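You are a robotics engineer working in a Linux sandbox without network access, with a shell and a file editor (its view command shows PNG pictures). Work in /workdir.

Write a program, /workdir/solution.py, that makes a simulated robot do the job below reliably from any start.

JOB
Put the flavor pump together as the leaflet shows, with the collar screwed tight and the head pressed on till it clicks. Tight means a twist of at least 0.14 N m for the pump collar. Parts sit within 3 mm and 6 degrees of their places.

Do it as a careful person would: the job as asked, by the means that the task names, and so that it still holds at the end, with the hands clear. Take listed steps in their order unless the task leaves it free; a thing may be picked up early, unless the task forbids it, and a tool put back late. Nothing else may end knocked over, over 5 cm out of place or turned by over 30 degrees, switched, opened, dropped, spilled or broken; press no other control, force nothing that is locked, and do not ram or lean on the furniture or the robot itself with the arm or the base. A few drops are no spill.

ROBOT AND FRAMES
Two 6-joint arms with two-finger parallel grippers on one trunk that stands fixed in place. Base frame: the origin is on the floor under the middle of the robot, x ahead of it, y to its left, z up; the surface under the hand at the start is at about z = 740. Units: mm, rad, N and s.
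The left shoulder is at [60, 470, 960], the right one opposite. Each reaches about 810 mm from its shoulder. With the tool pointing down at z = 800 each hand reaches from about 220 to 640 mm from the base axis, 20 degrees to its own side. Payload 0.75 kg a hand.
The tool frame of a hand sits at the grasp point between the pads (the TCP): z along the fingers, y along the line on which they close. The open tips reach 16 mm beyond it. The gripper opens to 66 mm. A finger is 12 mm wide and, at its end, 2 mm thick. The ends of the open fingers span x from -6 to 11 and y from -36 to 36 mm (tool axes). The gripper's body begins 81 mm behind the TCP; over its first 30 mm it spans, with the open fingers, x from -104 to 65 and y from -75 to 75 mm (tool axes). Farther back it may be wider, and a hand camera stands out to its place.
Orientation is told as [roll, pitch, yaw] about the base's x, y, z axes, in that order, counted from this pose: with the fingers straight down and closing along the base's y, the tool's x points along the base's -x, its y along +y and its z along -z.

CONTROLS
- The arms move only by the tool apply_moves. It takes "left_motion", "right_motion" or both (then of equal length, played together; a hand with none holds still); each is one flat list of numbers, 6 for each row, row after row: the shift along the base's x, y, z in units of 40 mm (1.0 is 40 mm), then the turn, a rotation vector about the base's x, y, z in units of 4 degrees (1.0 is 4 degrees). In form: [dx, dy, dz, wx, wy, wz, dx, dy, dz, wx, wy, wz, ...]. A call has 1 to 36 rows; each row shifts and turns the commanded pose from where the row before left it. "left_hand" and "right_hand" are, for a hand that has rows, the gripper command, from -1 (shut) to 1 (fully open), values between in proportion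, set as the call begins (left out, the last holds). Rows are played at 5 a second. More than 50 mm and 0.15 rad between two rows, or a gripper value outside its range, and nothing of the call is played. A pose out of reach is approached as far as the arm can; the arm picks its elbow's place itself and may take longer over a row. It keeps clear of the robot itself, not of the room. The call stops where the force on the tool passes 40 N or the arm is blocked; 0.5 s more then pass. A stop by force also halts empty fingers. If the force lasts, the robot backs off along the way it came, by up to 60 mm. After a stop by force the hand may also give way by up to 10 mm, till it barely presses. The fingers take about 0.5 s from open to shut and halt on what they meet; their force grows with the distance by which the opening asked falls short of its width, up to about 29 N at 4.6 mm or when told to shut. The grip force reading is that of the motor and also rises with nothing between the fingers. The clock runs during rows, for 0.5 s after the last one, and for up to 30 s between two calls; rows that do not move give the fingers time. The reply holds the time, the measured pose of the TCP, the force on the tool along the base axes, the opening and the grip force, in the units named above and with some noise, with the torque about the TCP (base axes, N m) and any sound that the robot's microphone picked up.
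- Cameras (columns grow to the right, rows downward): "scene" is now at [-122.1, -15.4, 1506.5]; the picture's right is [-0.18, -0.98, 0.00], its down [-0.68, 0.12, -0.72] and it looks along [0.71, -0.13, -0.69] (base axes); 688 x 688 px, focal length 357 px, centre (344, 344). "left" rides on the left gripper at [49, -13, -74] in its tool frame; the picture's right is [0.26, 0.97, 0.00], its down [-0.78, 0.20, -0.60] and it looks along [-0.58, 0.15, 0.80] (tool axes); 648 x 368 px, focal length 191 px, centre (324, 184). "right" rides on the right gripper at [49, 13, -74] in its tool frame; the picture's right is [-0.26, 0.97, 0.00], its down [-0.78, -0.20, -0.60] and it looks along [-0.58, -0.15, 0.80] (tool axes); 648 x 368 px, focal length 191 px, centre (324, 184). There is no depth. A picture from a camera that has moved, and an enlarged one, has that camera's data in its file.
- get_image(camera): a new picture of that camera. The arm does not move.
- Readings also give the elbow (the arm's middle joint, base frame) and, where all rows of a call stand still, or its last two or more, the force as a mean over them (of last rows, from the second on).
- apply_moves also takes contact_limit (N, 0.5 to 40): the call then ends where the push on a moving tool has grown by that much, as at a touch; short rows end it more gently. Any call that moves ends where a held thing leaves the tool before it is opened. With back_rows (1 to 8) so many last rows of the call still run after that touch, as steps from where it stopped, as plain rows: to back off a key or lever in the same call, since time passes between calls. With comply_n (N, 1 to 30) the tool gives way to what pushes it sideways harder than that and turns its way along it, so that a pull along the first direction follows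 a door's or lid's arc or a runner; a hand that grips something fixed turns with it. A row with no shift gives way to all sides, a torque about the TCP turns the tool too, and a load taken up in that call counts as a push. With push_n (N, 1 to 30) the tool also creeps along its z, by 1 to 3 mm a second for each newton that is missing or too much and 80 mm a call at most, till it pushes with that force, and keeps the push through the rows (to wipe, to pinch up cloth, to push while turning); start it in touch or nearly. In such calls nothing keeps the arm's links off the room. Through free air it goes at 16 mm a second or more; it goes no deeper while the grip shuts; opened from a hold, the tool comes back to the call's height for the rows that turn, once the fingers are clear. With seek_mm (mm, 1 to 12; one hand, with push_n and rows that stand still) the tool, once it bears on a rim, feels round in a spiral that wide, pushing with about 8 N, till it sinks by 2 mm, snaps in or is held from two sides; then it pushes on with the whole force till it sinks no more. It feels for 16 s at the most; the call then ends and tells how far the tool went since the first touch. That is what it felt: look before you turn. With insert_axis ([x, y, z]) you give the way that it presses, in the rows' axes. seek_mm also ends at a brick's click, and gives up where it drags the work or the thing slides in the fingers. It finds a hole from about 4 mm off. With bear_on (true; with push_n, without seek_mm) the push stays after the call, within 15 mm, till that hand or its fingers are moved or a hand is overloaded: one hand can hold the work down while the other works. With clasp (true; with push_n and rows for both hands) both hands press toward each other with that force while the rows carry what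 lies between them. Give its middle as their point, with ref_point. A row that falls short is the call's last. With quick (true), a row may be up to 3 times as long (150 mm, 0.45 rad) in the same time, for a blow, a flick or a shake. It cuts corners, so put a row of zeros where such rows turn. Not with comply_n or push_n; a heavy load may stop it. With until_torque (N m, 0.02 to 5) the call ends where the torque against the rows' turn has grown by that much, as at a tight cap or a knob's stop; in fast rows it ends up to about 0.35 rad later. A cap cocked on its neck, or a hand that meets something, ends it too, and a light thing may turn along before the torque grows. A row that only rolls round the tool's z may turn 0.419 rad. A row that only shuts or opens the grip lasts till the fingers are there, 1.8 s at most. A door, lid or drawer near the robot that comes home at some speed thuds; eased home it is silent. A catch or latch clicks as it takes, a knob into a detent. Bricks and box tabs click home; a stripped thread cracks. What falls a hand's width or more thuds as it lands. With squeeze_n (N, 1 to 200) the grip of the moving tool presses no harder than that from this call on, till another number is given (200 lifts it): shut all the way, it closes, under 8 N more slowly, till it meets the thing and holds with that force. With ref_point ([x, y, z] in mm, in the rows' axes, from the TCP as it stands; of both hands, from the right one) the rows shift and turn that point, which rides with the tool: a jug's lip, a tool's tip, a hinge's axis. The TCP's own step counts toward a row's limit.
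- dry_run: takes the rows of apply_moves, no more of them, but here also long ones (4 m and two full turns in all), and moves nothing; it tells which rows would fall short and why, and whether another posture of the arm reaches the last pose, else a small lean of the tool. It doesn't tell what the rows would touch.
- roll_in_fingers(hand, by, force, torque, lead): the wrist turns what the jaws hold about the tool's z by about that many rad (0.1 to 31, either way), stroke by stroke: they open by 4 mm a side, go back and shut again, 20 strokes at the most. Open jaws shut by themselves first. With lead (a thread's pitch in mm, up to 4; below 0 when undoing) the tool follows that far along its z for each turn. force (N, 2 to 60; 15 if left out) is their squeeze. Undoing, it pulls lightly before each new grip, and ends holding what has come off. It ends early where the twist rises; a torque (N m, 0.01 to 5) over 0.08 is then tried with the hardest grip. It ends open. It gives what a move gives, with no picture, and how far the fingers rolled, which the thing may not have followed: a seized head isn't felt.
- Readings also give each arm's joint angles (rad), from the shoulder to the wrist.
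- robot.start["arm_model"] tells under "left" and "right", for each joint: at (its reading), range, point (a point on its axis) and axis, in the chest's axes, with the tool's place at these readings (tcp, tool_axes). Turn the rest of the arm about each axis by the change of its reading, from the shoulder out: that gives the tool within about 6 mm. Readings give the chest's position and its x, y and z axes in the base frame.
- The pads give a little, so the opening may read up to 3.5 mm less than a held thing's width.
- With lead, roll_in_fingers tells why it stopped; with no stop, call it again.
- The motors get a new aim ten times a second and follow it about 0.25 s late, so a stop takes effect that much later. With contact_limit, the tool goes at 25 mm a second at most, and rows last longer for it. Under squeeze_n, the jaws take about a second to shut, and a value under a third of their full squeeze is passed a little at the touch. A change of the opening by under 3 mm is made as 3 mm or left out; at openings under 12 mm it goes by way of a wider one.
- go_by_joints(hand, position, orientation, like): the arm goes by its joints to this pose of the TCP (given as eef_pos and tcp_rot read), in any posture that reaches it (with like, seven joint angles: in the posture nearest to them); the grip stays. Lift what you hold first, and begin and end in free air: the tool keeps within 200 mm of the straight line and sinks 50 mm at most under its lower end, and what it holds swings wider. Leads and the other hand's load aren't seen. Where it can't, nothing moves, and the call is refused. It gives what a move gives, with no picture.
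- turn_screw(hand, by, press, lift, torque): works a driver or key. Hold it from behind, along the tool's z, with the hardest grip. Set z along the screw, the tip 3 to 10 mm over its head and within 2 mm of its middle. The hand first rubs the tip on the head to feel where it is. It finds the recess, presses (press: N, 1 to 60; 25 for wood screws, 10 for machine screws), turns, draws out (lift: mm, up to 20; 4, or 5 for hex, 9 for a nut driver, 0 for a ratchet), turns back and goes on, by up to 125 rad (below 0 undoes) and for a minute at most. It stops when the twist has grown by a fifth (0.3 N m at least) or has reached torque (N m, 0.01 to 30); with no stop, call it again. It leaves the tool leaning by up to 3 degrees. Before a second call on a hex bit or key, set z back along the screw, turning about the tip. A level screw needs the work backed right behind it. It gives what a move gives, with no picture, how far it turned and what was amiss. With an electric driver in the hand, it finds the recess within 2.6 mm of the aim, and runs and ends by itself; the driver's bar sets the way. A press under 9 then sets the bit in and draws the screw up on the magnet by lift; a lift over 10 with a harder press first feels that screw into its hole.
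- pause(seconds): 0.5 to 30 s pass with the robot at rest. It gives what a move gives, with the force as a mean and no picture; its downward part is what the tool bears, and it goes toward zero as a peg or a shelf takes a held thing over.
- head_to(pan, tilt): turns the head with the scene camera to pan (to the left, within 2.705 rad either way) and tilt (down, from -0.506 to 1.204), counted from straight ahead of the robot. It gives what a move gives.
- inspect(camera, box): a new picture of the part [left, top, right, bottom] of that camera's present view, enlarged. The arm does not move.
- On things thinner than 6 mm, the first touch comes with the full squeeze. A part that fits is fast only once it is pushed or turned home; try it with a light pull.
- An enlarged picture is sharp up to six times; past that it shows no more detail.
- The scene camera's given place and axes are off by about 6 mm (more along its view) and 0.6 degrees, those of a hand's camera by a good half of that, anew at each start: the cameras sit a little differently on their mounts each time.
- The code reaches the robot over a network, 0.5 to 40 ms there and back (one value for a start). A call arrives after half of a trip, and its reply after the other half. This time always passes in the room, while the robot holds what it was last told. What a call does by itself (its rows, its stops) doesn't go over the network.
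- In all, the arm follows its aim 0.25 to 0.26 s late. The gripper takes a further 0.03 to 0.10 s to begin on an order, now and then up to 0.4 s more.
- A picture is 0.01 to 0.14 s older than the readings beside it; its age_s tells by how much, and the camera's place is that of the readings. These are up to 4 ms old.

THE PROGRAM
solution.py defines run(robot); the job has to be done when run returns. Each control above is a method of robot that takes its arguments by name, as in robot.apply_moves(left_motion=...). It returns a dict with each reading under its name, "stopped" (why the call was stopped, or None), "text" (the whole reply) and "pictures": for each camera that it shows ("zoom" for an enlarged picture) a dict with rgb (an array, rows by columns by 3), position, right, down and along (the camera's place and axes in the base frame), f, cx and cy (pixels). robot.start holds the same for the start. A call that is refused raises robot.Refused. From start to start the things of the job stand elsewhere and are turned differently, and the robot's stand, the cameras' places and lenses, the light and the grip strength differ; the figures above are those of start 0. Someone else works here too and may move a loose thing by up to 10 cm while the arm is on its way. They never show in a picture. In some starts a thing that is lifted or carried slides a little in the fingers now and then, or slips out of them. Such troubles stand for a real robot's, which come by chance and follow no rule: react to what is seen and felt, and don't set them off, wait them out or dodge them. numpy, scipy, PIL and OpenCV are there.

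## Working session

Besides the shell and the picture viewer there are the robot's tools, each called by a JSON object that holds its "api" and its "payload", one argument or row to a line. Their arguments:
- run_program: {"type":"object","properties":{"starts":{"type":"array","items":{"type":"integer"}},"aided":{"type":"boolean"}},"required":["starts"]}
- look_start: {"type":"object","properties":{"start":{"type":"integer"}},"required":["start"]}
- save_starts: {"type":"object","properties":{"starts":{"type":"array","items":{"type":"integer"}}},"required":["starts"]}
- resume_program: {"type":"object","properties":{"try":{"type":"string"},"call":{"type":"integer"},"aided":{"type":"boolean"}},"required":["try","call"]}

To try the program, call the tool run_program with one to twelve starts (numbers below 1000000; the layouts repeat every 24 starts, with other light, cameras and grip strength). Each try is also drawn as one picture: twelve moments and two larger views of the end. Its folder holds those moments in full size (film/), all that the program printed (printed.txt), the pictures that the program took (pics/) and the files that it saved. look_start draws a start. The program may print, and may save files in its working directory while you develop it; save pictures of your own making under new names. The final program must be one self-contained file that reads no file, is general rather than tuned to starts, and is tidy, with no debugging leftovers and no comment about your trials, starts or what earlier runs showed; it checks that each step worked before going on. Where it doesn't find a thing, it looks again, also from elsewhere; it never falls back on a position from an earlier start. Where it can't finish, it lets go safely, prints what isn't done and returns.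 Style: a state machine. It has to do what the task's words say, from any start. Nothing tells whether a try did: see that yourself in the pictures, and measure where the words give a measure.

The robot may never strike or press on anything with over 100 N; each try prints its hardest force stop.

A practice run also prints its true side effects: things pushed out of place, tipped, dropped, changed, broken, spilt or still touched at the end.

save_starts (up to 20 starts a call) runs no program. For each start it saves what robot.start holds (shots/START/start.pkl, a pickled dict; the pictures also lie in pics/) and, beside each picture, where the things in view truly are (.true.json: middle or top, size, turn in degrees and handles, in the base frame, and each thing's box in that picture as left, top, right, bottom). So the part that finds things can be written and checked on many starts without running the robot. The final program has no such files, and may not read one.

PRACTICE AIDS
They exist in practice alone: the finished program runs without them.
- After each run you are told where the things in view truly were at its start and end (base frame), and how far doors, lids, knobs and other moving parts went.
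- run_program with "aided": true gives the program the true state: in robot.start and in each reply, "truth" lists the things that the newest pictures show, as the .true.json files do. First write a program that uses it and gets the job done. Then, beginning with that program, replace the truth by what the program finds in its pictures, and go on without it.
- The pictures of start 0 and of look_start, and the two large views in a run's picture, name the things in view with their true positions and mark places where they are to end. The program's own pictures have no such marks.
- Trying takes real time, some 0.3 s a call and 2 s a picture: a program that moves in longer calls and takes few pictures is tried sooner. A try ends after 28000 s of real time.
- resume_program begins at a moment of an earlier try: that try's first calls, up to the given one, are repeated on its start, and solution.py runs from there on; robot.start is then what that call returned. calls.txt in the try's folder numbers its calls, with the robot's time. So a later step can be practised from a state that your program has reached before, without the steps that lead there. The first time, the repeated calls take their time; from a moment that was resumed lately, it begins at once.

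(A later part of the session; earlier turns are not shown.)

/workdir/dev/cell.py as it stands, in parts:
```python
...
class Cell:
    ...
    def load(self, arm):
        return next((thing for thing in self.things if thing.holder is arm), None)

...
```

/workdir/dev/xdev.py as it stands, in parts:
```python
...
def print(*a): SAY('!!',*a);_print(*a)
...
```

```bash
cd /workdir/dev; cat job.py; cat xdev.py xslip.py build.py
```

```text
class State(Enum):
    CALIBRATE = auto()
    SURVEY = auto()
    PICK = auto()
    SET_DOWN = auto()
    INSERT = auto()
    PRESS = auto()
    CHECK = auto()
    SCREW = auto()
    RECOVER = auto()
    FINISH = auto()
    GIVE_UP = auto()
    END = auto()


class Step:
    """One picture of the leaflet: a part goes down over or into a mouth and ends at seat, in the stand's frame.

    mouth: its height on the target. tip: the height on the part that meets it first, and sight: how far above the
    mouth that is for the last look. The part is taken down by depth at most and may be let go from enough on.
    """

    def __init__(self, words, part, seat, target, mouth, depth, enough, tip=0.0, sight=5.0):
        self.words, self.part, self.seat, self.target = words, part, np.array(seat), target
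        self.spot = np.append(self.seat[:2] * (target.shape is STAND), mouth)
        self.depth, self.enough, self.tip, self.sight = depth, enough, tip, sight


HOVER = 22
ASIDES = ((0, 0), (0, 0), (1.2, 0), (-1.2, 0), (0, 1.2), (0, -1.2))
THREAD_GRIP = Grip(18, 45, 4)
THREAD_LENGTH, THREAD_PITCH = 7.0, 3.5
TIGHT = 0.25
HARDEST_PRESS = 34
MOST_SETBACKS, MOST_STATES = 7, 200


class Job:
    """The state machine: each state is a method that returns the next state, or raises a Setback."""

    def __init__(self, robot):
        cell = self.cell = Cell(robot)
        self.steps = [
            Step("jar into the square pocket", cell.jar, (0, 42.5, 8), cell.stand, 30, 25, 12),
            Step("barrel into the jar", cell.barrel, (0, 42.5, 19.5), cell.jar, 105, 63, 11, tip=34),
            Step("ball into the barrel", cell.ball, (0, 42.5, 57), cell.barrel, 110, 1, -2),
            Step("spring into the barrel", cell.spring, (0, 42.5, 71), cell.barrel, 110, 16, 7),
            Step("plunger into the barrel", cell.plunger, (0, 42.5, 109), cell.barrel, 110, 30, 12),
            Step("collar screwed on", cell.collar, (0, 42.5, 99), cell.plunger, 74, 55, 40, tip=31, sight=36),
            Step("dose ring onto the stem", cell.ring, (0, 42.5, 133), cell.plunger, 74, 52, 15),
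            Step("cup into the round pocket", cell.cup, (0, -34.7, 20), cell.stand, 30, 14, 6),
            Step("head pressed on", cell.head, (0, 42.5, 169.5), cell.plunger, 74, 20, 2)]
        self.calibrated = self.tight = self.clicked = False
        self.setbacks = 0
        self.spot = None

    def run(self, state=State.CALIBRATE):
        for count in range(MOST_STATES + 1):
            if state is State.END:
                break
            ENTER(self, state)
            try:
                state = getattr(self, state.name.lower())() if count < MOST_STATES else self.give_up()
            except (Setback, self.cell.link.robot.Refused) as setback:
                print(f"Setback: {setback}")
                self.setbacks += 1
                state = State.RECOVER if self.setbacks <= MOST_SETBACKS else State.GIVE_UP

    @property
    def step(self):
        return self.steps[0]

    def mouth(self, up=0.0):
        """The upright frame of the step's mouth, turned like the stand."""
        step = self.step
        return pose(apply(step.target.pose, step.spot) + UP * up, about(2, yaw_of(self.cell.stand.pose)))

    def tool_at(self, up, aside=(0, 0)):
        """The tool's pose that holds the part's tip that far above the mouth."""
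        return shifted(self.mouth(up - self.step.tip), [*aside, 0]) @ inv(self.step.part.pose)

    def calibrate(self):
        if self.cell.survey([self.cell.stand], [self.cell.stand]):
            raise Setback("the stand is nowhere to be seen")
        self.cell.calibrate()
        self.calibrated = True
        return State.SURVEY

    def survey(self):
        cell, part = self.cell, self.step.part
        loose = [thing for thing in cell.things if thing.base is None and thing.holder is None]
        missing = cell.survey(loose, [cell.stand, part, part.base])
        for thing in missing:
            if thing is not part:
                raise Setback(f"the {thing.name} is nowhere to be seen")
        if part.holder is not None:
            return State.INSERT
        if missing or np.linalg.norm(part.pose[:3, 3] - apply(cell.stand.pose, self.step.seat)) < 12:
            return State.CHECK
        return State.PICK

    def pick(self):
        cell, step = self.cell, self.step
        goal = self.mouth(-step.tip - step.depth)
        plan = Planner(cell.arms, step.part, cell.obstacles(step.part)).first_leg(goal, step.depth + step.tip + 10)
        SAY("  plan", plan.arm.side, plan.cost, lean_of(step.part.pose @ plan.take), "" if plan.goal is goal else plan.goal[:3, 2:].T.ravel())
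        cell.rest(cell.other(plan.arm))
        on_stem = step.part.base is cell.plunger and step.part is cell.head
        cell.take(step.part, plan)
        if on_stem:
            return State.PRESS
        plan.arm.slide(cell.lifted(plan.arm, shifted(plan.arm.tool(), UP * 40), 10))
        self.spot = None if plan.goal is goal else plan.goal
        return State.INSERT if self.spot is None else State.SET_DOWN

    def set_down(self):
        """Puts the held part on the table, to be taken anew."""
        cell, part = self.cell, self.step.part
        arm, spots = part.holder, free_spots(part, cell.obstacles(), True) if self.spot is None else [self.spot]
        self.spot = None
        spot = min(spots, key=lambda s: cell.suit(part, s) + 10 * (not stands(s)), default=None)
        if spot is None or not np.isfinite(cell.suit(part, spot)):
            raise Setback(f"there is no place to put the {part.name} down")
        cell.travel(arm, cell.lifted(arm, shifted(spot, UP * 30) @ inv(part.pose), 12))
        doubt, guesses = cell.in_hand(part, wide=True)
        place, shares = cell.refine([cell.shoot(arm, part.skin(), 1.5)], {part: doubt}, arm, guesses)[part]
        if shares[0] > part.likeness:
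            part.pose = place
        middle = apply(part.pose, part.shape.middle)
        arm.slide(shifted(spot, UP * 15) @ inv(part.pose), contact_limit=12)
        arm.settle(shifted(spot, UP * 10) @ inv(part.pose), middle, 2, 3)
        arm.sink(shifted(spot, UP * -10) @ inv(part.pose), middle, force=3.5)
        cell.let_go(arm, part.grip.opening)
        part.pose = shifted(spot, (part.pose - spot)[:3, 3] * [1, 1, 0])
        if not stands(spot):
            part.lose()
        return State.SURVEY

    def align(self, arms, wide):
        """Finds the held part and the target together, from the given hands."""
        cell, step = self.cell, self.step
        part, target = step.part, step.target
        reach = 32 if wide else 20
        ends = np.vstack([apply(self.mouth(), np.array(box((-reach, reach), (-reach, reach), (-22, 0)))),
                          apply(part.place(), np.array(box((-14, 14), (-14, 14), (0, 20 + step.tip * (part is cell.barrel)))))])
        target.pivot = pose(step.spot)
        doubt, guesses = cell.in_hand(part, wide)
        spreads = {part: doubt, target: [4, 4, 3, 0.01, 0.01, 0.04] if wide else [1.8, 1.8, 1.5, 0.01, 0.01, 0.005]}
        found = cell.refine([cell.shoot(arm, ends, 1.1) for arm in arms], spreads, part.holder, guesses)
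        for thing, (_, shares) in found.items():
            if thing is not cell.ball and not np.nan_to_num(shares).max() > thing.likeness:
                raise Setback(f"the {thing.name} isn't where it should be")
        part.pose = found[part][0]
        cell.note(target, found[target][0])

    def insert(self):
        cell, step = self.cell, self.step
        part, arm = step.part, step.part.holder
        if not np.isfinite(cell.suit(part, self.mouth(-step.tip - step.depth))):
            return State.SET_DOWN
        cell.travel(arm, self.tool_at(step.tip + HOVER))
        eyes = [arm]
        if cell.watch(cell.other(arm), self.mouth()[:3, 3], self.tool_at(0)):
            eyes.append(cell.other(arm))
        self.align(eyes, wide=True)
        for aside in ASIDES:
            arm.slide(self.tool_at(step.sight + 3), contact_limit=12)
            arm.settle(self.tool_at(step.sight), apply(part.pose, UP * step.tip), 0.8, 2.0)
            self.align(eyes, wide=False)
            tip = apply(part.pose, UP * step.tip)
            if step.sight > 10:
                arm.slide(self.tool_at(6), contact_limit=12)
            arm.settle(self.tool_at(4, aside), tip, 0.5, 2.0)
            depth = step.depth - arm.sink(self.tool_at(-step.depth, aside), tip, steer=8)
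            SAY("  sunk", depth, arm.miss(self.tool_at(0), tip)[:2], arm.push(), arm.gap())
            if depth > step.enough and cell.holds(part):
                break
            arm.slide(shifted(arm.tool(), UP * (depth + step.sight + 3)))
        else:
            raise Setback(f"the {part.name} doesn't go in")
        if part is cell.head:
            return State.PRESS
        cell.let_go(arm, min(part.grip.opening + 2, 66))
        part.base = step.target
        return State.CHECK

    def press(self):
        """Turns the head on the stem till its spout points to the cup, and presses it on."""
        cell, head = self.cell, self.cell.head
        arm, foot = head.holder, head.pose[:3, 3]
        level = self.tool_at(arm.miss(self.tool_at(0), foot)[2] * -1)
        if np.abs(arm.miss(level, foot)[3:]).max() > 0.04:
            arm.slide(level)
        if not self.clicked:
            self.clicked = arm.bear_down(self.tool_at(-self.step.depth - 5), foot, HARDEST_PRESS)
        SAY("  pressed", self.clicked, arm.miss(self.tool_at(0), foot)[:3], arm.push())
        arm.relax()
        cell.let_go(arm, 55)
        head.base = self.step.target
        return State.CHECK

    def seating(self, seat):
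        """Looks at the step's part from both hands: its pose in the room, or None if it isn't at about its seat."""
        cell, part, stand = self.cell, self.step.part, self.cell.stand
        middle = apply(stand.pose @ seat, part.shape.middle)
        eyes = [arm for arm in cell.arms if cell.watch(arm, middle, cell.other(arm).tool())] or cell.arms
        part.pose = stand.pose @ seat
        points = np.vstack([part.skin(), apply(stand.pose, np.array(box((-55, 55), (-20, 85), (30,))))])
        part.pivot, stand.pivot = pose(part.shape.middle), pose([0, 42.5, 30])
        spreads = {part: [2.5, 2.5, 6, 0.03, 0.03, 0.08 if part is cell.head else 0.015], stand: [3, 3, 1.5, 0.005, 0.005, 0.04]}
        found = cell.refine([cell.shoot(arm, points) for arm in eyes], spreads, eyes[0])
        if not np.nan_to_num(found[stand][1]).max() > stand.likeness:
            raise Setback("the stand isn't where it was")
        cell.note(stand, upright(found[stand][0]))
        return stand.pose @ inv(found[stand][0]) @ found[part][0] if np.nanmean(found[part][1]) > part.likeness else None

    def check(self):
        """Sees whether the step's part sits in its place, and goes on to the next step if it does."""
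        cell, step = self.cell, self.step
        part, loose = step.part, step.part is cell.collar and not self.tight
        seat = pose(step.seat + UP * THREAD_LENGTH * loose)
        if part in (cell.ball, cell.spring):
            place = cell.stand.pose @ seat if cell.in_barrel(part) else None
        else:
            place = self.seating(seat)
        if place is None:
            part.lose()
            raise Setback(f"the {part.name} isn't in its place")
        part.pose, part.base = place, step.target
        off = between(seat, inv(cell.stand.pose) @ part.pose)
        off[5] = wrap(off[5], part.symmetry) if part.symmetry else 0
        SAY("  seated", off[:3], np.degrees(off[3:]))
        sits = np.hypot(*off[:2]) < 5 and off[2] < 3 and np.abs(off[3:]).max() < 0.085
        if not sits or part is cell.head and not self.clicked and self.setbacks < 2:
            print(f"Setback: the {part.name} doesn't sit right")
            self.setbacks += 1
            if self.setbacks > MOST_SETBACKS:
                return State.GIVE_UP
            if part is not cell.collar or loose:
                return State.PICK
            self.tight, loose = False, True
        part.pose = upright(part.pose)
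        if loose:
            return State.SCREW
        self.steps.pop(0)
        self.setbacks = 0
        return State.SURVEY if self.steps else State.FINISH

    def screw(self):
        """Turns the collar by swinging the hand round it, stroke by stroke, till it resists."""
        cell, collar, grip = self.cell, self.cell.collar, THREAD_GRIP
        arm, tilt, (first, last) = plan_swing(cell.arms, collar, grip, cell.obstacles(collar, cell.plunger, cell.barrel))

        def tool(spin, down=0.0):
            return shifted(collar.pose @ grip.tool(spin, tilt), -UP * down)

        def swing(start, end, down, speed):
            path = [arm.solve(tool(spin, down)) for spin in np.linspace(start, end, int(abs(end - start) / 0.05) + 2)[1:]]
            if any(q is None for q in path) or not arm.follow(path, speed):
                raise Setback("the hand was stopped at the collar")

        cell.rest(cell.other(arm))
        middle = (first + last) / 2
        cell.approach(collar, arm, grip.tool(middle, tilt))
        arm.slide(tool(middle), contact_limit=12)
        swing(middle, first, 0, 0.7)
        marks = np.linspace(first, last, int((first - last) / 0.1) + 2)
        twists, turned = [], 0.0
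        while not self.tight:
            if turned > 2 * np.pi * (THREAD_LENGTH / THREAD_PITCH + 1.2):
                raise Setback("the collar doesn't get tight")
            if len(twists) % 3 == 2:
                cell.study(collar, arm, 1.5)
            arm.settle(tool(first), grip.point, 1.0, 2.5, 8)
            if abs(arm.grip(0, squeeze_n=grip.squeeze) - grip.width) > 4.5:
                raise Setback("the fingers missed the collar")
            idle, stroke = np.median(twists, axis=0) if twists else np.full(len(marks) - 1, 0.07), []
            for start, end, usual in zip(marks, marks[1:], idle):
                swing(start, end, 2.5, 0.9)
                stroke.append(arm.reading("torque")[2])
                self.tight = stroke[-1] - usual > TIGHT
                if self.tight:
                    break
            STROKES.append((np.degrees(turned), *stroke, *arm.miss(tool(end), grip.point)[:3], collar.pose[2, 3]))
            arm.grip(58)
            twists.append(stroke)
            turned += first - end
            collar.pose = shifted(collar.pose, -UP * THREAD_PITCH * (first - end) / (2 * np.pi))
            swing(end, middle if self.tight else first, 0, 1.2)
        SAY("  screwed", np.degrees(turned), len(twists), np.concatenate(twists)[-6:])
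        cell.let_go(arm, 66)
        return State.CHECK

    def recover(self):
        """Frees the hands and notes a part that is lost."""
        cell = self.cell
        for arm in cell.arms:
            arm.anchor()
            part = cell.load(arm)
            if part and not cell.holds(part):
                part.lose()
            if cell.load(arm) is None and arm.gap() < 60:
                arm.grip(min(arm.gap() + 16, 66))
            if cell.room(arm, arm.tool()) < 30:
                arm.slide(cell.lifted(arm, shifted(arm.tool(), UP * 30), 15))
        return State.SURVEY if self.calibrated else State.CALIBRATE

    def finish(self):
        self.cell.rest(*self.cell.arms)
        print("The pump is put together.")
        return State.END

    def give_up(self):
        """Puts down what is held, if that can be done, and says what is left."""
        cell = self.cell
        holding = any(cell.load(arm) for arm in cell.arms)
        for action in [self.recover] + [self.set_down] * holding + [lambda arm=arm: cell.rest(arm) for arm in cell.arms]:
            with suppress(Setback, cell.link.robot.Refused):
                action()
        print("Not done: " + "; ".join(step.words for step in self.steps))
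        return State.END


def run(robot):
    Job(robot).run()
import pickle,time,os,traceback
np.set_printoptions(precision=2,suppress=True,linewidth=160)
RUNNAME=[None];LOG=[];TRACE=[];RATINGS=[];STROKES=[];PLAYS=[];NCALL=[0];NSHOW=[0];LINES=[];TRUTH={};JOB=[None];TAG=['']
def SAY(*a):
    LINES.append(' '.join(str(round(float(v),2) if isinstance(v,(float,np.floating)) else v) for v in a))
    open('say.txt','a').write(LINES[-1]+'\n')
_print=print
def print(*a): SAY('!!',*a);_print(*a)
def keep(tag,pic,**kw):
    LOG.append(dict(tag=tag,png=cv2.imencode('.png',pic.rgb)[1],f=pic.f,centre=pic.centre,pose=pic.pose,blocked=np.packbits(pic.blocked),**kw))
def overlay(pic,items,text=''):
    im=(255*(pic.rgb/255.)**0.7).astype(np.uint8);im[pic.blocked>0]=im[pic.blocked>0]*0.8+np.array([0,0,40])
    for k,it in enumerate(items):
        for u in pic.outline(*it)[1]: cv2.circle(im,tuple(int(round(v*8)) for v in u),7,[(0,255,0),(255,0,255),(0,200,255)][k%3],-1,cv2.LINE_AA,3)
    if pic.size[1]<400: im=im[::-1,::-1].copy()
    cv2.putText(im,text,(4,18),0,0.6,(255,255,0),2,cv2.LINE_AA);return im
def put(im,tag):
    os.makedirs('v',exist_ok=True);cv2.imwrite('v/%03d_%s.jpg'%(NSHOW[0],tag.replace(' ','_')),im[...,::-1]);NSHOW[0]+=1
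def SHOW(things,sights,shares,x):
    tag=TAG[0]+' '+things[0].name.split()[-1];pics=[]
    for s in sights:
        if s[0] not in pics: pics.append(s[0])
    for p in pics:
        if hasattr(p,'shown'): continue
        p.shown=1;idx=[i for i,s in enumerate(sights) if s[0] is p]
        keep(tag,p,n=NSHOW[0],frames=[sights[i][2] for i in idx],things=[t.name for t in things],call=NCALL[0])
        put(overlay(p,[sights[i][1:] for i in idx],'%d %s %s'%(NSHOW[0],tag,shares[idx])),tag)
    SAY('   ',NSHOW[0]-1,things[0].name.split()[-1],shares,*np.round(x[:6*len(things)].reshape(-1,6)*[1,1,1,57.3,57.3,57.3],1))
_mo=Cell.make_out
def _quiet(*a):
    global SHOW
    s=SHOW;SHOW=lambda *a:None
    try: return _mo(*a)
    finally: SHOW=s
Cell.make_out=_quiet
def DEV(c,part,pics,point,found):
    f=sorted(found[1:],key=lambda f:-f[0]);seen=[]
    for m,p in f:
        k=(int(m),int(np.degrees(np.arccos(min(p[2,2],1)))),int(np.degrees(np.arctan2(p[1,2],p[0,2]))),int(np.degrees(np.arctan2(p[2,1],-p[2,0]))%90))
        if not any(abs(k[1]-s[1])+abs(k[2]-s[2])*(k[1]>8)<10 for s in seen): seen.append(k)
    SAY('  made out',NSHOW[0],part.name,point,None if part.pose is None else apply(part.pose,part.shape.middle),seen[:4]);tell(part)
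    for p in pics: keep('seek',p,name=part.name,point=point,truth=dict(TRUTH),n=NSHOW[0],call=NCALL[0],poses={t.name:t.pose for t in c.things},home=part.home)
    put(np.hstack([overlay(p,[] if part.pose is None else [(part.shape,inv(p.pose)@part.pose)],'%d seek %s'%(NSHOW[0],part.name)) for p in pics]),'seek')
NAMES={'stand':'pump stand','drying block':'drying block','jar':'square pump jar','barrel':'pump barrel','ball':'valve ball','spring':'return spring','plunger':'pump plunger','collar':'pump collar','dose ring':'dose ring','cup':'dosing cup','head':'pump head'}
_call=Link.__call__
def _logged(self,control,**kw):
    NCALL[0]+=1
    r=_call(self,control,**kw);self.text=r.get('text','')
    for l in self.text.split('\n'):
        if l.startswith('heard'): SAY('  ',l,'call',NCALL[0])
    if r.get('pictures'):
        for t in r.get('truth',[]): TRUTH[t['name']]=dict(t,call=NCALL[0])
    return r
Link.__call__=_logged
_play=Arm.play
def _played(self,aims,**kw):
    ok=_play(self,aims,**kw)
    PLAYS.append(dict(n=NCALL[0],side=self.side,rows=len(aims),aim=self.aim.copy(),q=self.joints(),tool=self.tool(),text=self.link.text,force=self.reading('wrist_force'),torque=self.reading('torque'),gap=self.gap(),t=self.link.readings['clock'],push=self.push(),kw=kw,trace=len(TRACE)))
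    return ok
Arm.play=_played
_ov=Overview.__init__
def _kept(self,picture,*a):
    _ov(self,picture,*a);keep('overview',picture,args=a,call=NCALL[0],truth=dict(TRUTH));self.logged=(RUNNAME[0],NCALL[0],len(LOG)-1)
Overview.__init__=_kept
def dump(): pickle.dump(dict(log=LOG,trace=TRACE,plays=PLAYS,ratings=RATINGS,strokes=STROKES),open('log.pkl','wb'))
def tell(*things):
    for t in things:
        u=TRUTH.get(NAMES[t.name])
        if u: SAY('   truth',t.name,u['centre'],u['foot_top_z'],u['yaw'],u['tilt'],'@',u['call'])
def ENTER(job,state):
    c=job.cell;ix=lambda l,v:None if v is None else l.index(v)
    if TAG[0] in('check','screw') and JOB[0] is not None: tell(JOB[0])
    TAG[0]=state.name.lower();JOB[0]=job.step.part if job.steps else None
    SAY(state.name,JOB[0].name if JOB[0] else '','call',NCALL[0],'t',int(c.link.readings['clock']),'cpu',int(time.process_time()))
    s=dict(n=NCALL[0],show=NSHOW[0],state=state.name,readings={k:v for k,v in c.link.readings.items() if k!='pictures'},arms=[{k:getattr(a,k) for k in('offsets','lag','sag','way','aim')} for a in c.arms],mounts=[c.cameras[a].mount for a in c.arms],
           things=[(t.pose,ix(c.arms,t.holder),ix(c.things,t.base),ix(list(t.grips),t.grip)) for t in c.things],homes=[(t.home,[v.logged for v in t.seen]) for t in c.things],scene=c.scene.pose,left=len(job.steps),job={k:v for k,v in job.__dict__.items() if k not in('cell','steps')})
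    os.makedirs('ck',exist_ok=True);pickle.dump(s,open('ck/%d.pkl'%NCALL[0],'wb'))
def restore(robot,run,n,live=True):
    s=pickle.load(open(f'/workdir/runs/{run}/ck/{n}.pkl','rb'));first=pickle.load(open(f'/workdir/runs/{run}/start.pkl','rb'))
    robot.start={**first,**s['readings'],**{k:v for k,v in robot.start.items() if k!='pictures'}}
    if live: pickle.dump(first,open('start.pkl','wb'))
    _a=Arm.anchor;Arm.anchor=lambda self:None;job=Job(robot);Arm.anchor=_a;c=job.cell;NCALL[0]=s['n'];NSHOW[0]=s['show']
    for a,d,m in zip(c.arms,s['arms'],s['mounts']):
        a.__dict__.update(d);c.cameras[a].mount=m
    at=lambda l,i:None if i is None else l[i]
    for t,(p,h,b,g) in zip(c.things,s['things']): t.pose,t.holder,t.base,t.grip=p,at(c.arms,h),at(c.things,b),at(t.grips,g)
    logs={};made={}
    def view(key):
        key=(key[0] or run,*key[1:])
        if key not in made:
            e=logs.setdefault(key[0],None) or logs.update({key[0]:pickle.load(open(f'/workdir/runs/{key[0]}/log.pkl','rb'))}) or logs[key[0]];e=e['log'][key[2]]
            v=made[key]=Overview.__new__(Overview);_ov(v,Picture(dict(rgb=cv2.imdecode(e['png'],1),f=e['f'],cx=e['centre'][0]+.5,cy=e['centre'][1]+.5,position=e['pose'][:3,3],right=e['pose'][:3,0],down=e['pose'][:3,1],along=e['pose'][:3,2])),*e['args']);v.logged=key
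        return made[key]
    for t,(h,seen) in zip(c.things,s.get('homes',[])): t.home,t.seen=h,[view(k) for k in seen]
    c.scene.pose=s['scene'];job.steps=job.steps[len(job.steps)-s['left']:];job.__dict__.update(s['job'])
    return job,State[s['state']]
RESUME=None
def run(robot):
    try:
        if RESUME: job,state=restore(robot,*RESUME)
        else:
            pickle.dump(dict(robot.start),open('start.pkl','wb'));job,state=Job(robot),State.CALIBRATE
        job.run(state)
    except Exception: SAY(traceback.format_exc());_print(traceback.format_exc()[-300:])
    finally: dump()
DROPS={'jar':3};STOP_AFTER='jar';RNG=[None]
_travel=Cell.travel
def _slipping(self,arm,tool):
    part=self.load(arm)
    if RNG[0] is None: RNG[0]=np.random.default_rng(int(abs(self.link.robot.start['left_eef_pos'][0]+self.scene.pose[0,3])*100))
    if part and TAG[0]=='insert' and DROPS.get(part.name,0)>0:
        DROPS[part.name]-=1
        path=route(arm,arm.solve(tool),self.bulk(arm),self.obstacles()+[(HAND,self.other(arm).tool())]);f=RNG[0].uniform(0,.85);k=int(f*len(path))
        if k: arm.follow(path[:k])
        SAY('  drop',part.name,f,apply(part.place(),part.shape.middle),part.skin()[:,2].min()-TABLE)
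        arm.grip(min(arm.gap()+12,66));arm.grip(0);raise Setback('dropped on purpose')
    _travel(self,arm,tool)
Cell.travel=_slipping
_check=Job.check
def _checked(self):
    name=self.step.part.name;s=_check(self)
    return State.FINISH if name==STOP_AFTER and s is State.SURVEY else s
Job.check=_checked
import sys,re
args=sys.argv[1:];final='--final' in args;args=[a for a in args if a!='--final']
parts='kin vis arm shapes eyes scan world cell job'.split()+args
head=open('/workdir/dev/head.py').read()
out=head.rstrip('\n')+'\n\n'
for p in parts:
    s=open('/workdir/dev/'+p+'.py').read()
    s=re.sub(r'^(import numpy as np|import cv2|from scipy.spatial.transform import Rotation)\n','',s,flags=re.M)
    if final: s=re.sub(r'^ *(SAY\(|SHOW\(|TRACE\.|RATINGS\.|STROKES\.|ENTER\(|PEER\(|DEV\().*\n','',s,flags=re.M)
    out+=s.strip('\n')+'\n\n\n'
open('/workdir/solution.py','w').write(out.rstrip('\n')+'\n')
```

```bash
cd /workdir/dev; cat ed.py dbg.py t_loc.py t_cal.py; for d in ../runs/029_*; do echo == $d; grep -E "drop|made out|plan|truth jar|!!|gripped" $d/say.txt | cut -c1-200 | head -24; done 2>/dev/null | head -150
```

```text
def sub(f,a,b,n=1):
    f='/workdir/dev/'+f;s=open(f).read();assert s.count(a)==n,(f,a,s.count(a));open(f,'w').write(s.replace(a,b))
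def swap(f,first,until,new):
    """replace from the text first up to (not including) the text until"""
    f='/workdir/dev/'+f;s=open(f).read();assert s.count(first)==1,(f,first,s.count(first));i=s.index(first);j=len(s) if until is None else s.index(until,i+1);open(f,'w').write(s[:i]+new+s[j:])
import sys,os,pickle,glob,json,time,re
exec(open('/workdir/dev/head.py').read())
from PIL import Image
np.set_printoptions(precision=2,suppress=True,linewidth=170)
for _m in('kin','vis','arm','shapes','eyes','scan','world','cell','job'): exec(compile(open(f'/workdir/dev/{_m}.py').read(),f'/workdir/dev/{_m}.py','exec'))
TRACE=[];RATINGS=[];STROKES=[]
def SAY(*a): print(*[round(float(v),2) if isinstance(v,(float,np.floating)) else v for v in a])
def SHOW(*a): pass
ENTER=PEER=DEV=SHOW
NAMES={'stand':'pump stand','drying block':'drying block','jar':'square pump jar','barrel':'pump barrel','ball':'valve ball','spring':'return spring','plunger':'pump plunger','collar':'pump collar','dose ring':'dose ring','cup':'dosing cup','head':'pump head'}
def save(im,p='/tmp/m.png'): Image.fromarray(im).save(p)
def topic(e):
    p=Picture(dict(rgb=e['rgb'] if 'rgb' in e else cv2.imdecode(e['png'],1),f=e['f'],cx=e['centre'][0]+.5,cy=e['centre'][1]+.5,position=e['pose'][:3,3],right=e['pose'][:3,0],down=e['pose'][:3,1],along=e['pose'][:3,2]))
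    p.blocked=np.unpackbits(e['blocked'])[:p.blocked.size].reshape(p.blocked.shape);return p
def draw(pic,items=(),scale=1,gamma=0.7,text=None,stretch=False,mask=True,flip=False):
    im=pic.rgb/255.
    if stretch:
        lo,hi=np.percentile(im,[stretch,99.7]);im=np.clip((im-lo)/(hi-lo),0,1)
    im=(255*im**gamma).astype(np.uint8)
    if mask: im[pic.blocked>0]=im[pic.blocked>0]*0.7+np.array([0,0,60])
    im=cv2.resize(im,None,fx=scale,fy=scale,interpolation=cv2.INTER_CUBIC)
    for it in items:
        shape,frame=it[:2];col=it[2] if len(it)>2 else (0,255,0)
        _,px,_=pic.outline(shape,frame)
        for u in (px+0.5)*scale-0.5: cv2.circle(im,tuple(int(round(v*8)) for v in u),5,col,-1,cv2.LINE_AA,3)
    if flip: im=im[::-1,::-1].copy()
    if text: cv2.putText(im,text,(4,16),cv2.FONT_HERSHEY_SIMPLEX,0.5,(255,255,0),1,cv2.LINE_AA)
    return im
def grid(ims,cols,w=None,out='/tmp/m.png'):
    w=w or ims[0].shape[1]
    ims=[cv2.resize(i,(w,int(i.shape[0]*w/i.shape[1])),interpolation=cv2.INTER_AREA) for i in ims]
    rows=[ims[i:i+cols] for i in range(0,len(ims),cols)]
    W=np.zeros((sum(max(i.shape[0] for i in r) for r in rows),cols*w,3),np.uint8);y=0
    for r in rows:
        for j,i in enumerate(r): W[y:y+i.shape[0],j*w:(j+1)*w]=i
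        y+=max(i.shape[0] for i in r)
    save(W,out)
def loadlog(run): return pickle.load(open(f'/workdir/runs/{run}/log.pkl','rb'))
from scipy.spatial import cKDTree
def fitshape(pics,build,par,widths=(10,6,4,2.5,1.5,1,1),cam=(.4,.4,.4,.002,.002,.002)):
    """par: name->(value,sigma); build(values)->(shape,world frame)"""
    names=list(par);x0=np.r_[[par[n][0] for n in names],np.zeros(6*len(pics))];sp=np.r_[[par[n][1] for n in names],np.tile(cam,len(pics))];N=len(names)
    def sight(z,k):
        x=x0+z*sp;s,F=build(dict(zip(names,x)));return s,inv(pics[k].pose@nudge(x[N+6*k:N+6*k+6]))@F
    z=np.zeros(len(x0))
    for w in widths:
        blocks=[]
        for k,p in enumerate(pics):
            _,px,nr=p.outline(*sight(z,k));S=np.zeros((len(px),len(z)))
            for j in list(range(N))+list(range(N+6*k,N+6*k+6)):
                e=np.zeros(len(z));e[j]=1e-3;_,p2,_=p.outline(*sight(z+e,k));d,i=cKDTree(p2).query(px)
                S[:,j]=np.where(d<0.3,((p2[i]-px)*nr).sum(1)/1e-3,0)
            blocks.append((S,*p.steps_across(px,nr,int(3*w+2))))
        step=np.zeros(len(z))
        for _ in range(6):
            info,pull,sh=np.eye(len(z)),-z.copy(),[]
            for S,o,wt in blocks:
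                near=wt*np.exp(-.5*((o-(S@step)[:,None])/w)**2);sh.append(near.max(1).mean())
                near=near/(near.sum(1,keepdims=True)+.15)/(4*w*w);info+=(S.T*near.sum(1))@S;pull+=S.T@(near*o).sum(1)
            step=np.linalg.solve(info,pull)
        z=z+step
    x=x0+z*sp;sd=np.sqrt(np.diag(np.linalg.inv(info)))*sp
    print(' '.join(f'{n}={v:.2f}({s:.2f})' for n,v,s in zip(names,x,sd)),np.array(sh))
    return [sight(z,k) for k in range(len(pics))]
def crop(im,pic,s,F,scale,m=25):
    _,px,_=pic.outline(s,F);a=np.maximum((px.min(0)-m)*scale,0).astype(int);b=((px.max(0)+m)*scale).astype(int)
    c=im[a[1]:b[1],a[0]:b[0]][::-1,::-1];h,w=c.shape[:2];n=max(h,w);o=np.zeros((n,n,3),np.uint8);o[:h,:w]=c;return o
exec(open('/workdir/dev/t_cal.py').read())
def DEV(c,part,pics,point,found):
    f=sorted(found[1:],key=lambda f:-f[0]);seen=[]
    for m,p in f:
        k=(int(m),int(np.degrees(np.arccos(min(p[2,2],1)))),int(np.degrees(np.arctan2(p[1,2],p[0,2]))),int(np.degrees(np.arctan2(p[2,1],-p[2,0]))%90))
        if not any(abs(k[1]-s[1])+abs(k[2]-s[2])*(k[1]>8)<10 for s in seen): seen.append(k)
    print('  ',None if part.pose is None else apply(part.pose,part.shape.middle).round(),seen[:4])
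if __name__=='__main__':
  rng=np.random.default_rng(0);ims=[]
  for name in sys.argv[1:]:
   for s in (48,49,50,52,55,57):
    L=loadlog(f'027_start{s}')['log'];c=cellof(f'027_start{s}');t=next(t for t in c.things if t.name==name)
    es=[e for e in L if e['tag']=='close' and e['name']==name]
    if len(es)<2: continue
    pics=[topic(e) for e in es];u=es[-1]['truth'][NAMES[name]];m=np.array(u['centre']);t.home=on_table(300,300,0)
    for p in pics: p.arm=c.arms[0];p.tools={c.arms[0]:p.pose}
    print(s,name,m,u['tilt'],end='');c.make_out(t,pics,m+rng.uniform(-15,15,3))
exec(open('/workdir/dev/dbg.py').read())
def filepic(f):
    j=json.load(open(f[:-4]+'.json'));j=j.get('camera',j)
    return Picture(dict(j,rgb=np.array(Image.open(f).convert('RGB'))))
class R:
    class Refused(Exception): pass
def cellof(run):
    r=R();r.start=pickle.load(open(f'/workdir/runs/{run}/start.pkl','rb'));_a=Arm.anchor;Arm.anchor=lambda s:None;c=Cell(r);Arm.anchor=_a;return c
def calpics(run,k=0):
    L=loadlog(run);calls=[l.split() for l in open(f'/workdir/runs/{run}/calls.txt')];gi=[int(c[0]) for c in calls if c[3]=='get_image'][8*k:8*k+8]
    fs=[f for f in sorted(glob.glob(f'/workdir/runs/{run}/pics/*.png')) if re.search('_(left|right)',f) and '000_' not in f][8*k:8*k+8];out=[]
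    for n,f in zip(gi,fs):
        p=filepic(f);pl=[x for x in L['plays'] if x['n']<n][-1];p.joints=pl['q'];p.side=pl['side'];assert p.side in f;out.append(p)
    return out
== ../runs/029_start100
  plan left 3.25 40.0 
!! Setback: the jar isn't where it was
  made out 1 jar [719. 189. 760.] [689.62 181.67 791.77] [(158, 0, -82, 6)]
   truth jar [688.0, 181.0, 792.0] [740.0, 845.0] -76.0 0 @ 50
  plan left 5.18 44.82 
  gripped [-0.35  1.02 -1.63] 35.0
!! Setback: the left arm was stopped
  made out 4 jar [689.64 181.67 789.77] [689.34 186.54 791.36] [(123, 0, -120, 43), (48, 151, 173, 65)]
   truth jar [687.0, 185.0, 792.0] [740.0, 845.0] -78.0 0 @ 100
  plan left 4.92 44.95 
  gripped [-0.23  0.11 -1.56] 35.0
  drop jar 0.18 [661.49 155.97 821.23] 26.24
!! Setback: dropped on purpose
  made out 7 jar [719. 177. 760.] [692.95 188.31 766.68] [(152, 88, 18, 0), (64, 46, -6, 5)]
   truth jar [692.0, 187.0, 768.0] [740.0, 796.0] -72.0 90 @ 152
!! Setback: no hand can take the jar to its place
!! Setback: no hand can take the jar to its place
!! Setback: no hand can take the jar to its place
!! Setback: no hand can take the jar to its place
!! Setback: no hand can take the jar to its place
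!! Not done: jar into the square pocket; barrel into the jar; ball into the barrel; spring into the barrel; plunger into the barrel; collar screwed on; dose ring onto the stem; cup into the round pock
== ../runs/029_start101
  plan left 8.05 50.0 
  gripped [ 0.06 -0.08 -1.27] 35.1
  drop jar 0.28 [552.55  75.64 855.65] 60.77
!! Setback: dropped on purpose
  made out 2 jar [443.  90. 760.] [459.09 100.   767.04] [(149, 89, 153, 0), (132, 89, -26, 89)]
   truth jar [460.0, 104.0, 768.0] [740.0, 796.0] -116.0 90 @ 81
  made out 3 cup [449. 222. 760.] [468.95 218.   765.73] [(180, 0, 15, 14)]
  plan left 10.26 29.79 
  gripped [ 1.09 -0.17 -1.44] 35.6
  drop jar 0.24 [474.71  87.68 882.17] 109.76
!! Setback: dropped on purpose
  made out 6 jar [416.  23. 760.] [421.9   24.89 767.58] [(188, 89, -165, 0), (158, 90, 15, 89)]
   truth jar [424.0, 29.0, 768.0] [740.0, 796.0] 16.0 90 @ 142
  plan right 3.13 49.65 
  gripped [ 0.05  0.23 -1.25] 35.6
  drop jar 0.45 [484.71 -33.54 845.05] 52.51
!! Setback: dropped on purpose
  made out 9 jar [530.  50. 760.] [479.57  47.4  767.54] [(153, 89, -176, 0), (144, 90, 4, 89)]
   truth jar [482.0, 52.0, 768.0] [740.0, 796.0] -85.0 90 @ 199
  plan right 4.54 49.58 
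  gripped [ 0.33  0.43 -0.82] 35.6
   truth jar [560.0, -46.0, 800.0] [748.0, 853.0] 115.0 0 @ 266
!! The pump is put together.
== ../runs/029_start102
  plan left 6.69 50.0 
  gripped [-0.72 -0.57 -0.59] 34.6
  drop jar 0.77 [548.96 -14.4  842.95] 49.67
!! Setback: dropped on purpose
  made out 2 jar [635. -10. 760.] None []
   truth jar [511.0, 86.0, 768.0] [740.0, 796.0] 110.0 90 @ 86
  made out 3 jar [557.   5. 760.] None []
   truth jar [511.0, 86.0, 768.0] [740.0, 796.0] 110.0 90 @ 98
  made out 4 jar [566.  98. 760.] None []
   truth jar [511.0, 86.0, 768.0] [740.0, 796.0] 110.0 90 @ 108
  made out 5 jar [668.  90. 760.] [710.43  30.25 796.55] [(66, 152, -174, 8)]
   truth jar [511.0, 86.0, 768.0] [740.0, 796.0] 110.0 90 @ 118
!! Setback: no hand can take the jar to its place
  made out 6 jar [527.  90. 760.] [507.37  87.69 767.31] [(130, 89, 110, 88), (116, 89, -69, 1)]
   truth jar [511.0, 86.0, 768.0] [740.0, 796.0] 110.0 90 @ 133
  plan left 5.84 35.62 
  gripped [-0.37 -0.66 -1.66] 35.3
  drop jar 0.18 [500.16  63.6  850.44] 76.48
!! Setback: dropped on purpose
  made out 9 jar [602.  62. 760.] [556.69  66.79 766.84] [(104, 90, 153, 0), (98, 88, -26, 89)]
   truth jar [561.0, 64.0, 768.0] [740.0, 796.0] 64.0 90 @ 188
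  plan left 9.31 30.72 
  gripped [-0.4   0.7  -1.68] 35.3
  drop jar 0.1 [554.32  69.38 856.18] 88.07
== ../runs/029_start103
  plan left 5.31 50.0 
  gripped [ 0.06 -0.06 -0.9 ] 35.5
  drop jar 0.72 [549.82   5.89 845.63] 52.41
!! Setback: dropped on purpose
  made out 2 jar [629.  11. 760.] [682.72  48.79 788.44] [(65, 146, -178, 68)]
   truth jar [535.0, -21.0, 823.0] [766.0, 880.0] -97.0 7 @ 86
!! Setback: no hand can take the jar to its place
  made out 3 jar [629. -22. 760.] [675.83   5.27 797.61] [(59, 150, -178, 5)]
   truth jar [531.0, 9.0, 822.0] [770.0, 875.0] -91.0 0 @ 104
!! Setback: no hand can take the jar to its place
  made out 4 jar [623.  26. 760.] None []
   truth jar [529.0, -12.0, 823.0] [770.0, 875.0] -90.0 0 @ 120
  made out 5 jar [542.  32. 760.] None []
   truth jar [529.0, -12.0, 822.0] [770.0, 875.0] -89.0 0 @ 130
  made out 6 jar [675.83   5.27 797.61] None []
   truth jar [529.0, -12.0, 822.0] [770.0, 875.0] -89.0 0 @ 139
  made out 7 jar [624. -40. 760.] [675.67   4.94 796.89] [(54, 151, -178, 3)]
   truth jar [531.0, -1.0, 822.0] [770.0, 875.0] -90.0 0 @ 170
!! Setback: no hand can take the jar to its place
  made out 8 jar [626.  20. 760.] None []
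   truth jar [530.0, -17.0, 823.0] [769.0, 876.0] -89.0 2 @ 186
  made out 9 jar [675.67   4.94 796.89] None []
   truth jar [529.0, -16.0, 822.0] [770.0, 875.0] -89.0 0 @ 195
  made out 10 jar [624. -46. 760.] [684.58 -55.   789.36] [(48, 150, -177, 66)]
== ../runs/029_start105
  plan right 5.5 45.0 
  gripped [ 0.27  0.44 -1.1 ] 34.6
  drop jar 0.77 [575.97 -24.66 837.89] 43.24
!! Setback: dropped on purpose
== ../runs/029_start107
  plan left 7.31 50.0 [  0.   0.   1. 400.  60. 740.]
  gripped [ 0.65 -0.8  -1.18] 34.6
  plan right 5.07 50.0 
  gripped [ 0.78  0.11 -1.5 ] 35.6
  drop jar 0.48 [482.     7.81 844.86] 47.38
!! Setback: dropped on purpose
  made out 5 jar [524.  90. 760.] [503.6   93.16 767.41] [(138, 89, 90, 0), (138, 89, -89, 89), (63, 97, 84, 1)]
   truth jar [495.0, 96.0, 768.0] [740.0, 796.0] 1.0 90 @ 137
  plan left 2.74 19.97 [ -1.     0.     0.   382.5   -0.   768.01]
  gripped [-1.21  0.73 -0.65] 55.4
  made out 9 jar [368.  -1. 760.] [331.74  -1.91 768.02] [(195, 89, -179, 89), (179, 90, 0, 0)]
   truth jar [324.0, 0.0, 768.0] [740.0, 796.0] 90.0 90 @ 198
  plan right 4.05 39.21 
!! Setback: the right arm was stopped
  plan right 4.05 39.21 
!! Setback: the right arm was stopped
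  plan right 4.05 39.21 
!! Setback: the right arm was stopped
  plan right 4.05 39.21 
!! Setback: the right arm was stopped
  plan right 4.05 39.21 
!! Setback: the right arm was stopped
  plan right 4.05 39.21 
!! Setback: the right arm was stopped
== ../runs/029_start96
== ../runs/029_start97
== ../runs/029_start98
  plan left 4.44 45.0 [  0.   0.   1. 340.   0. 740.]
  gripped [ 0.05 -0.27 -0.37] 35.5
== ../runs/029_start99
  plan left 12.96 60.0 
  gripped [ 0.25 -0.23 -0.38] 35.5
  drop jar 0.68 [591.33  -5.17 839.97] 45.93
!! Setback: dropped on purpose
```

```bash
cd /workdir/dev; sed -n 1,40p ../runs/029_start100/say.txt | cut -c1-170; grep -n "stopped" ../runs/029_start100/calls.txt | head -5; python3 - <<'E'
import pickle
L=pickle.load(open('/workdir/runs/029_start100/log.pkl','rb'))
for p in L['plays']:
    if 76<p['n']<96: print(p['n'],p['side'],p['rows'],p['tool'][:3,3].round(),p['force'],p['gap'],[l for l in p['text'].split('\n') if 'stop' in l or 'heard' in l or 'reach' in l])
E
```

```text
CALIBRATE jar call 2 t 1 cpu 0
  calibrated 8 [0.55 0.52 0.36 0.43 0.8  1.18 0.25 0.69] [-8.17  5.74] 1.89
SURVEY jar call 28 t 80 cpu 32
PICK jar call 31 t 80 cpu 36
  plan left 3.25 40.0 
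    0 jar [0.16] [ 1.8 -3.2  0.2  0.4 -0.1 -1.4]
!! Setback: the jar isn't where it was
RECOVER jar call 35 t 95 cpu 36
SURVEY jar call 37 t 97 cpu 36
  made out 1 jar [719. 189. 760.] [689.62 181.67 791.77] [(158, 0, -82, 6)]
   truth jar [688.0, 181.0, 792.0] [740.0, 845.0] -76.0 0 @ 50
PICK jar call 50 t 127 cpu 65
  plan left 5.18 44.82 
    2 jar [0.5] [-1.4 -0.2 -2.7  0.3  0.2 -1.9]
    3 jar [0.48 0.36] [ 1.4  0.2  0.7  0.3 -0.1 -1. ]
  gripped [-0.35  1.02 -1.63] 35.0
  stop left stopped in row 10 (left hand): the held thing left the tool; the commanded pose is now the measured one  [686.6  185.61 892.55] 0.0
!! Setback: the left arm was stopped
RECOVER jar call 83 t 261 cpu 109
SURVEY jar call 86 t 265 cpu 109
  made out 4 jar [689.64 181.67 789.77] [689.34 186.54 791.36] [(123, 0, -120, 43), (48, 151, 173, 65)]
   truth jar [687.0, 185.0, 792.0] [740.0, 845.0] -78.0 0 @ 100
PICK jar call 100 t 297 cpu 123
  plan left 4.92 44.95 
    5 jar [0.52] [ 0.3 -0.6 -0.1 -0.   0.3 -2.3]
    6 jar [0.53 0.47] [-0.3 -0.4  0.4 -0.   0.2 -0.9]
  gripped [-0.23  0.11 -1.56] 35.0
INSERT jar call 131 t 364 cpu 124
  drop jar 0.18 [661.49 155.97 821.23] 26.24
!! Setback: dropped on purpose
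RECOVER jar call 135 t 370 cpu 124
SURVEY jar call 138 t 374 cpu 124
  made out 7 jar [719. 177. 760.] [692.95 188.31 766.68] [(152, 88, 18, 0), (64, 46, -6, 5)]
   truth jar [692.0, 187.0, 768.0] [740.0, 796.0] -72.0 90 @ 152
PICK jar call 152 t 407 cpu 160
!! Setback: no hand can take the jar to its place
RECOVER jar call 152 t 407 cpu 203
SURVEY jar call 154 t 439 cpu 203
PICK jar call 158 t 447 cpu 205
!! Setback: no hand can take the jar to its place
77 left 2 [686. 184. 845.] [-5.0, 2.3, 2.1] 49.9 []
78 left 2 [686. 183. 845.] [-5.9, 2.6, 3.7] 49.9 []
79 left 2 [687. 183. 845.] [-7.0, 2.6, 5.9] 50.2 []
80 left 2 [687. 183. 845.] [-1.6, 0.4, 1.7] 49.9 []
81 left 5 [687. 183. 845.] [3.2, -0.3, 0.3] 35.0 []
83 left 10 [686. 186. 893.] [1.2, -0.6, 0.0] 0.0 []
85 left 5 [687. 186. 893.] [0.2, 0.2, -0.4] 16.1 []
87 left 29 [ 371.  399. 1032.] [3.1, -1.9, 0.0] 16.1 []
91 left 32 [657. 268. 909.] [-5.0, 1.6, -0.4] 16.1 []
92 left 2 [659. 268. 912.] [-3.7, -0.1, -0.3] 16.1 []
93 left 5 [659. 268. 912.] [0.1, -1.4, -0.4] 65.5 []
95 left 21 [632. 226. 921.] [5.4, -2.2, -1.4] 65.5 []
```

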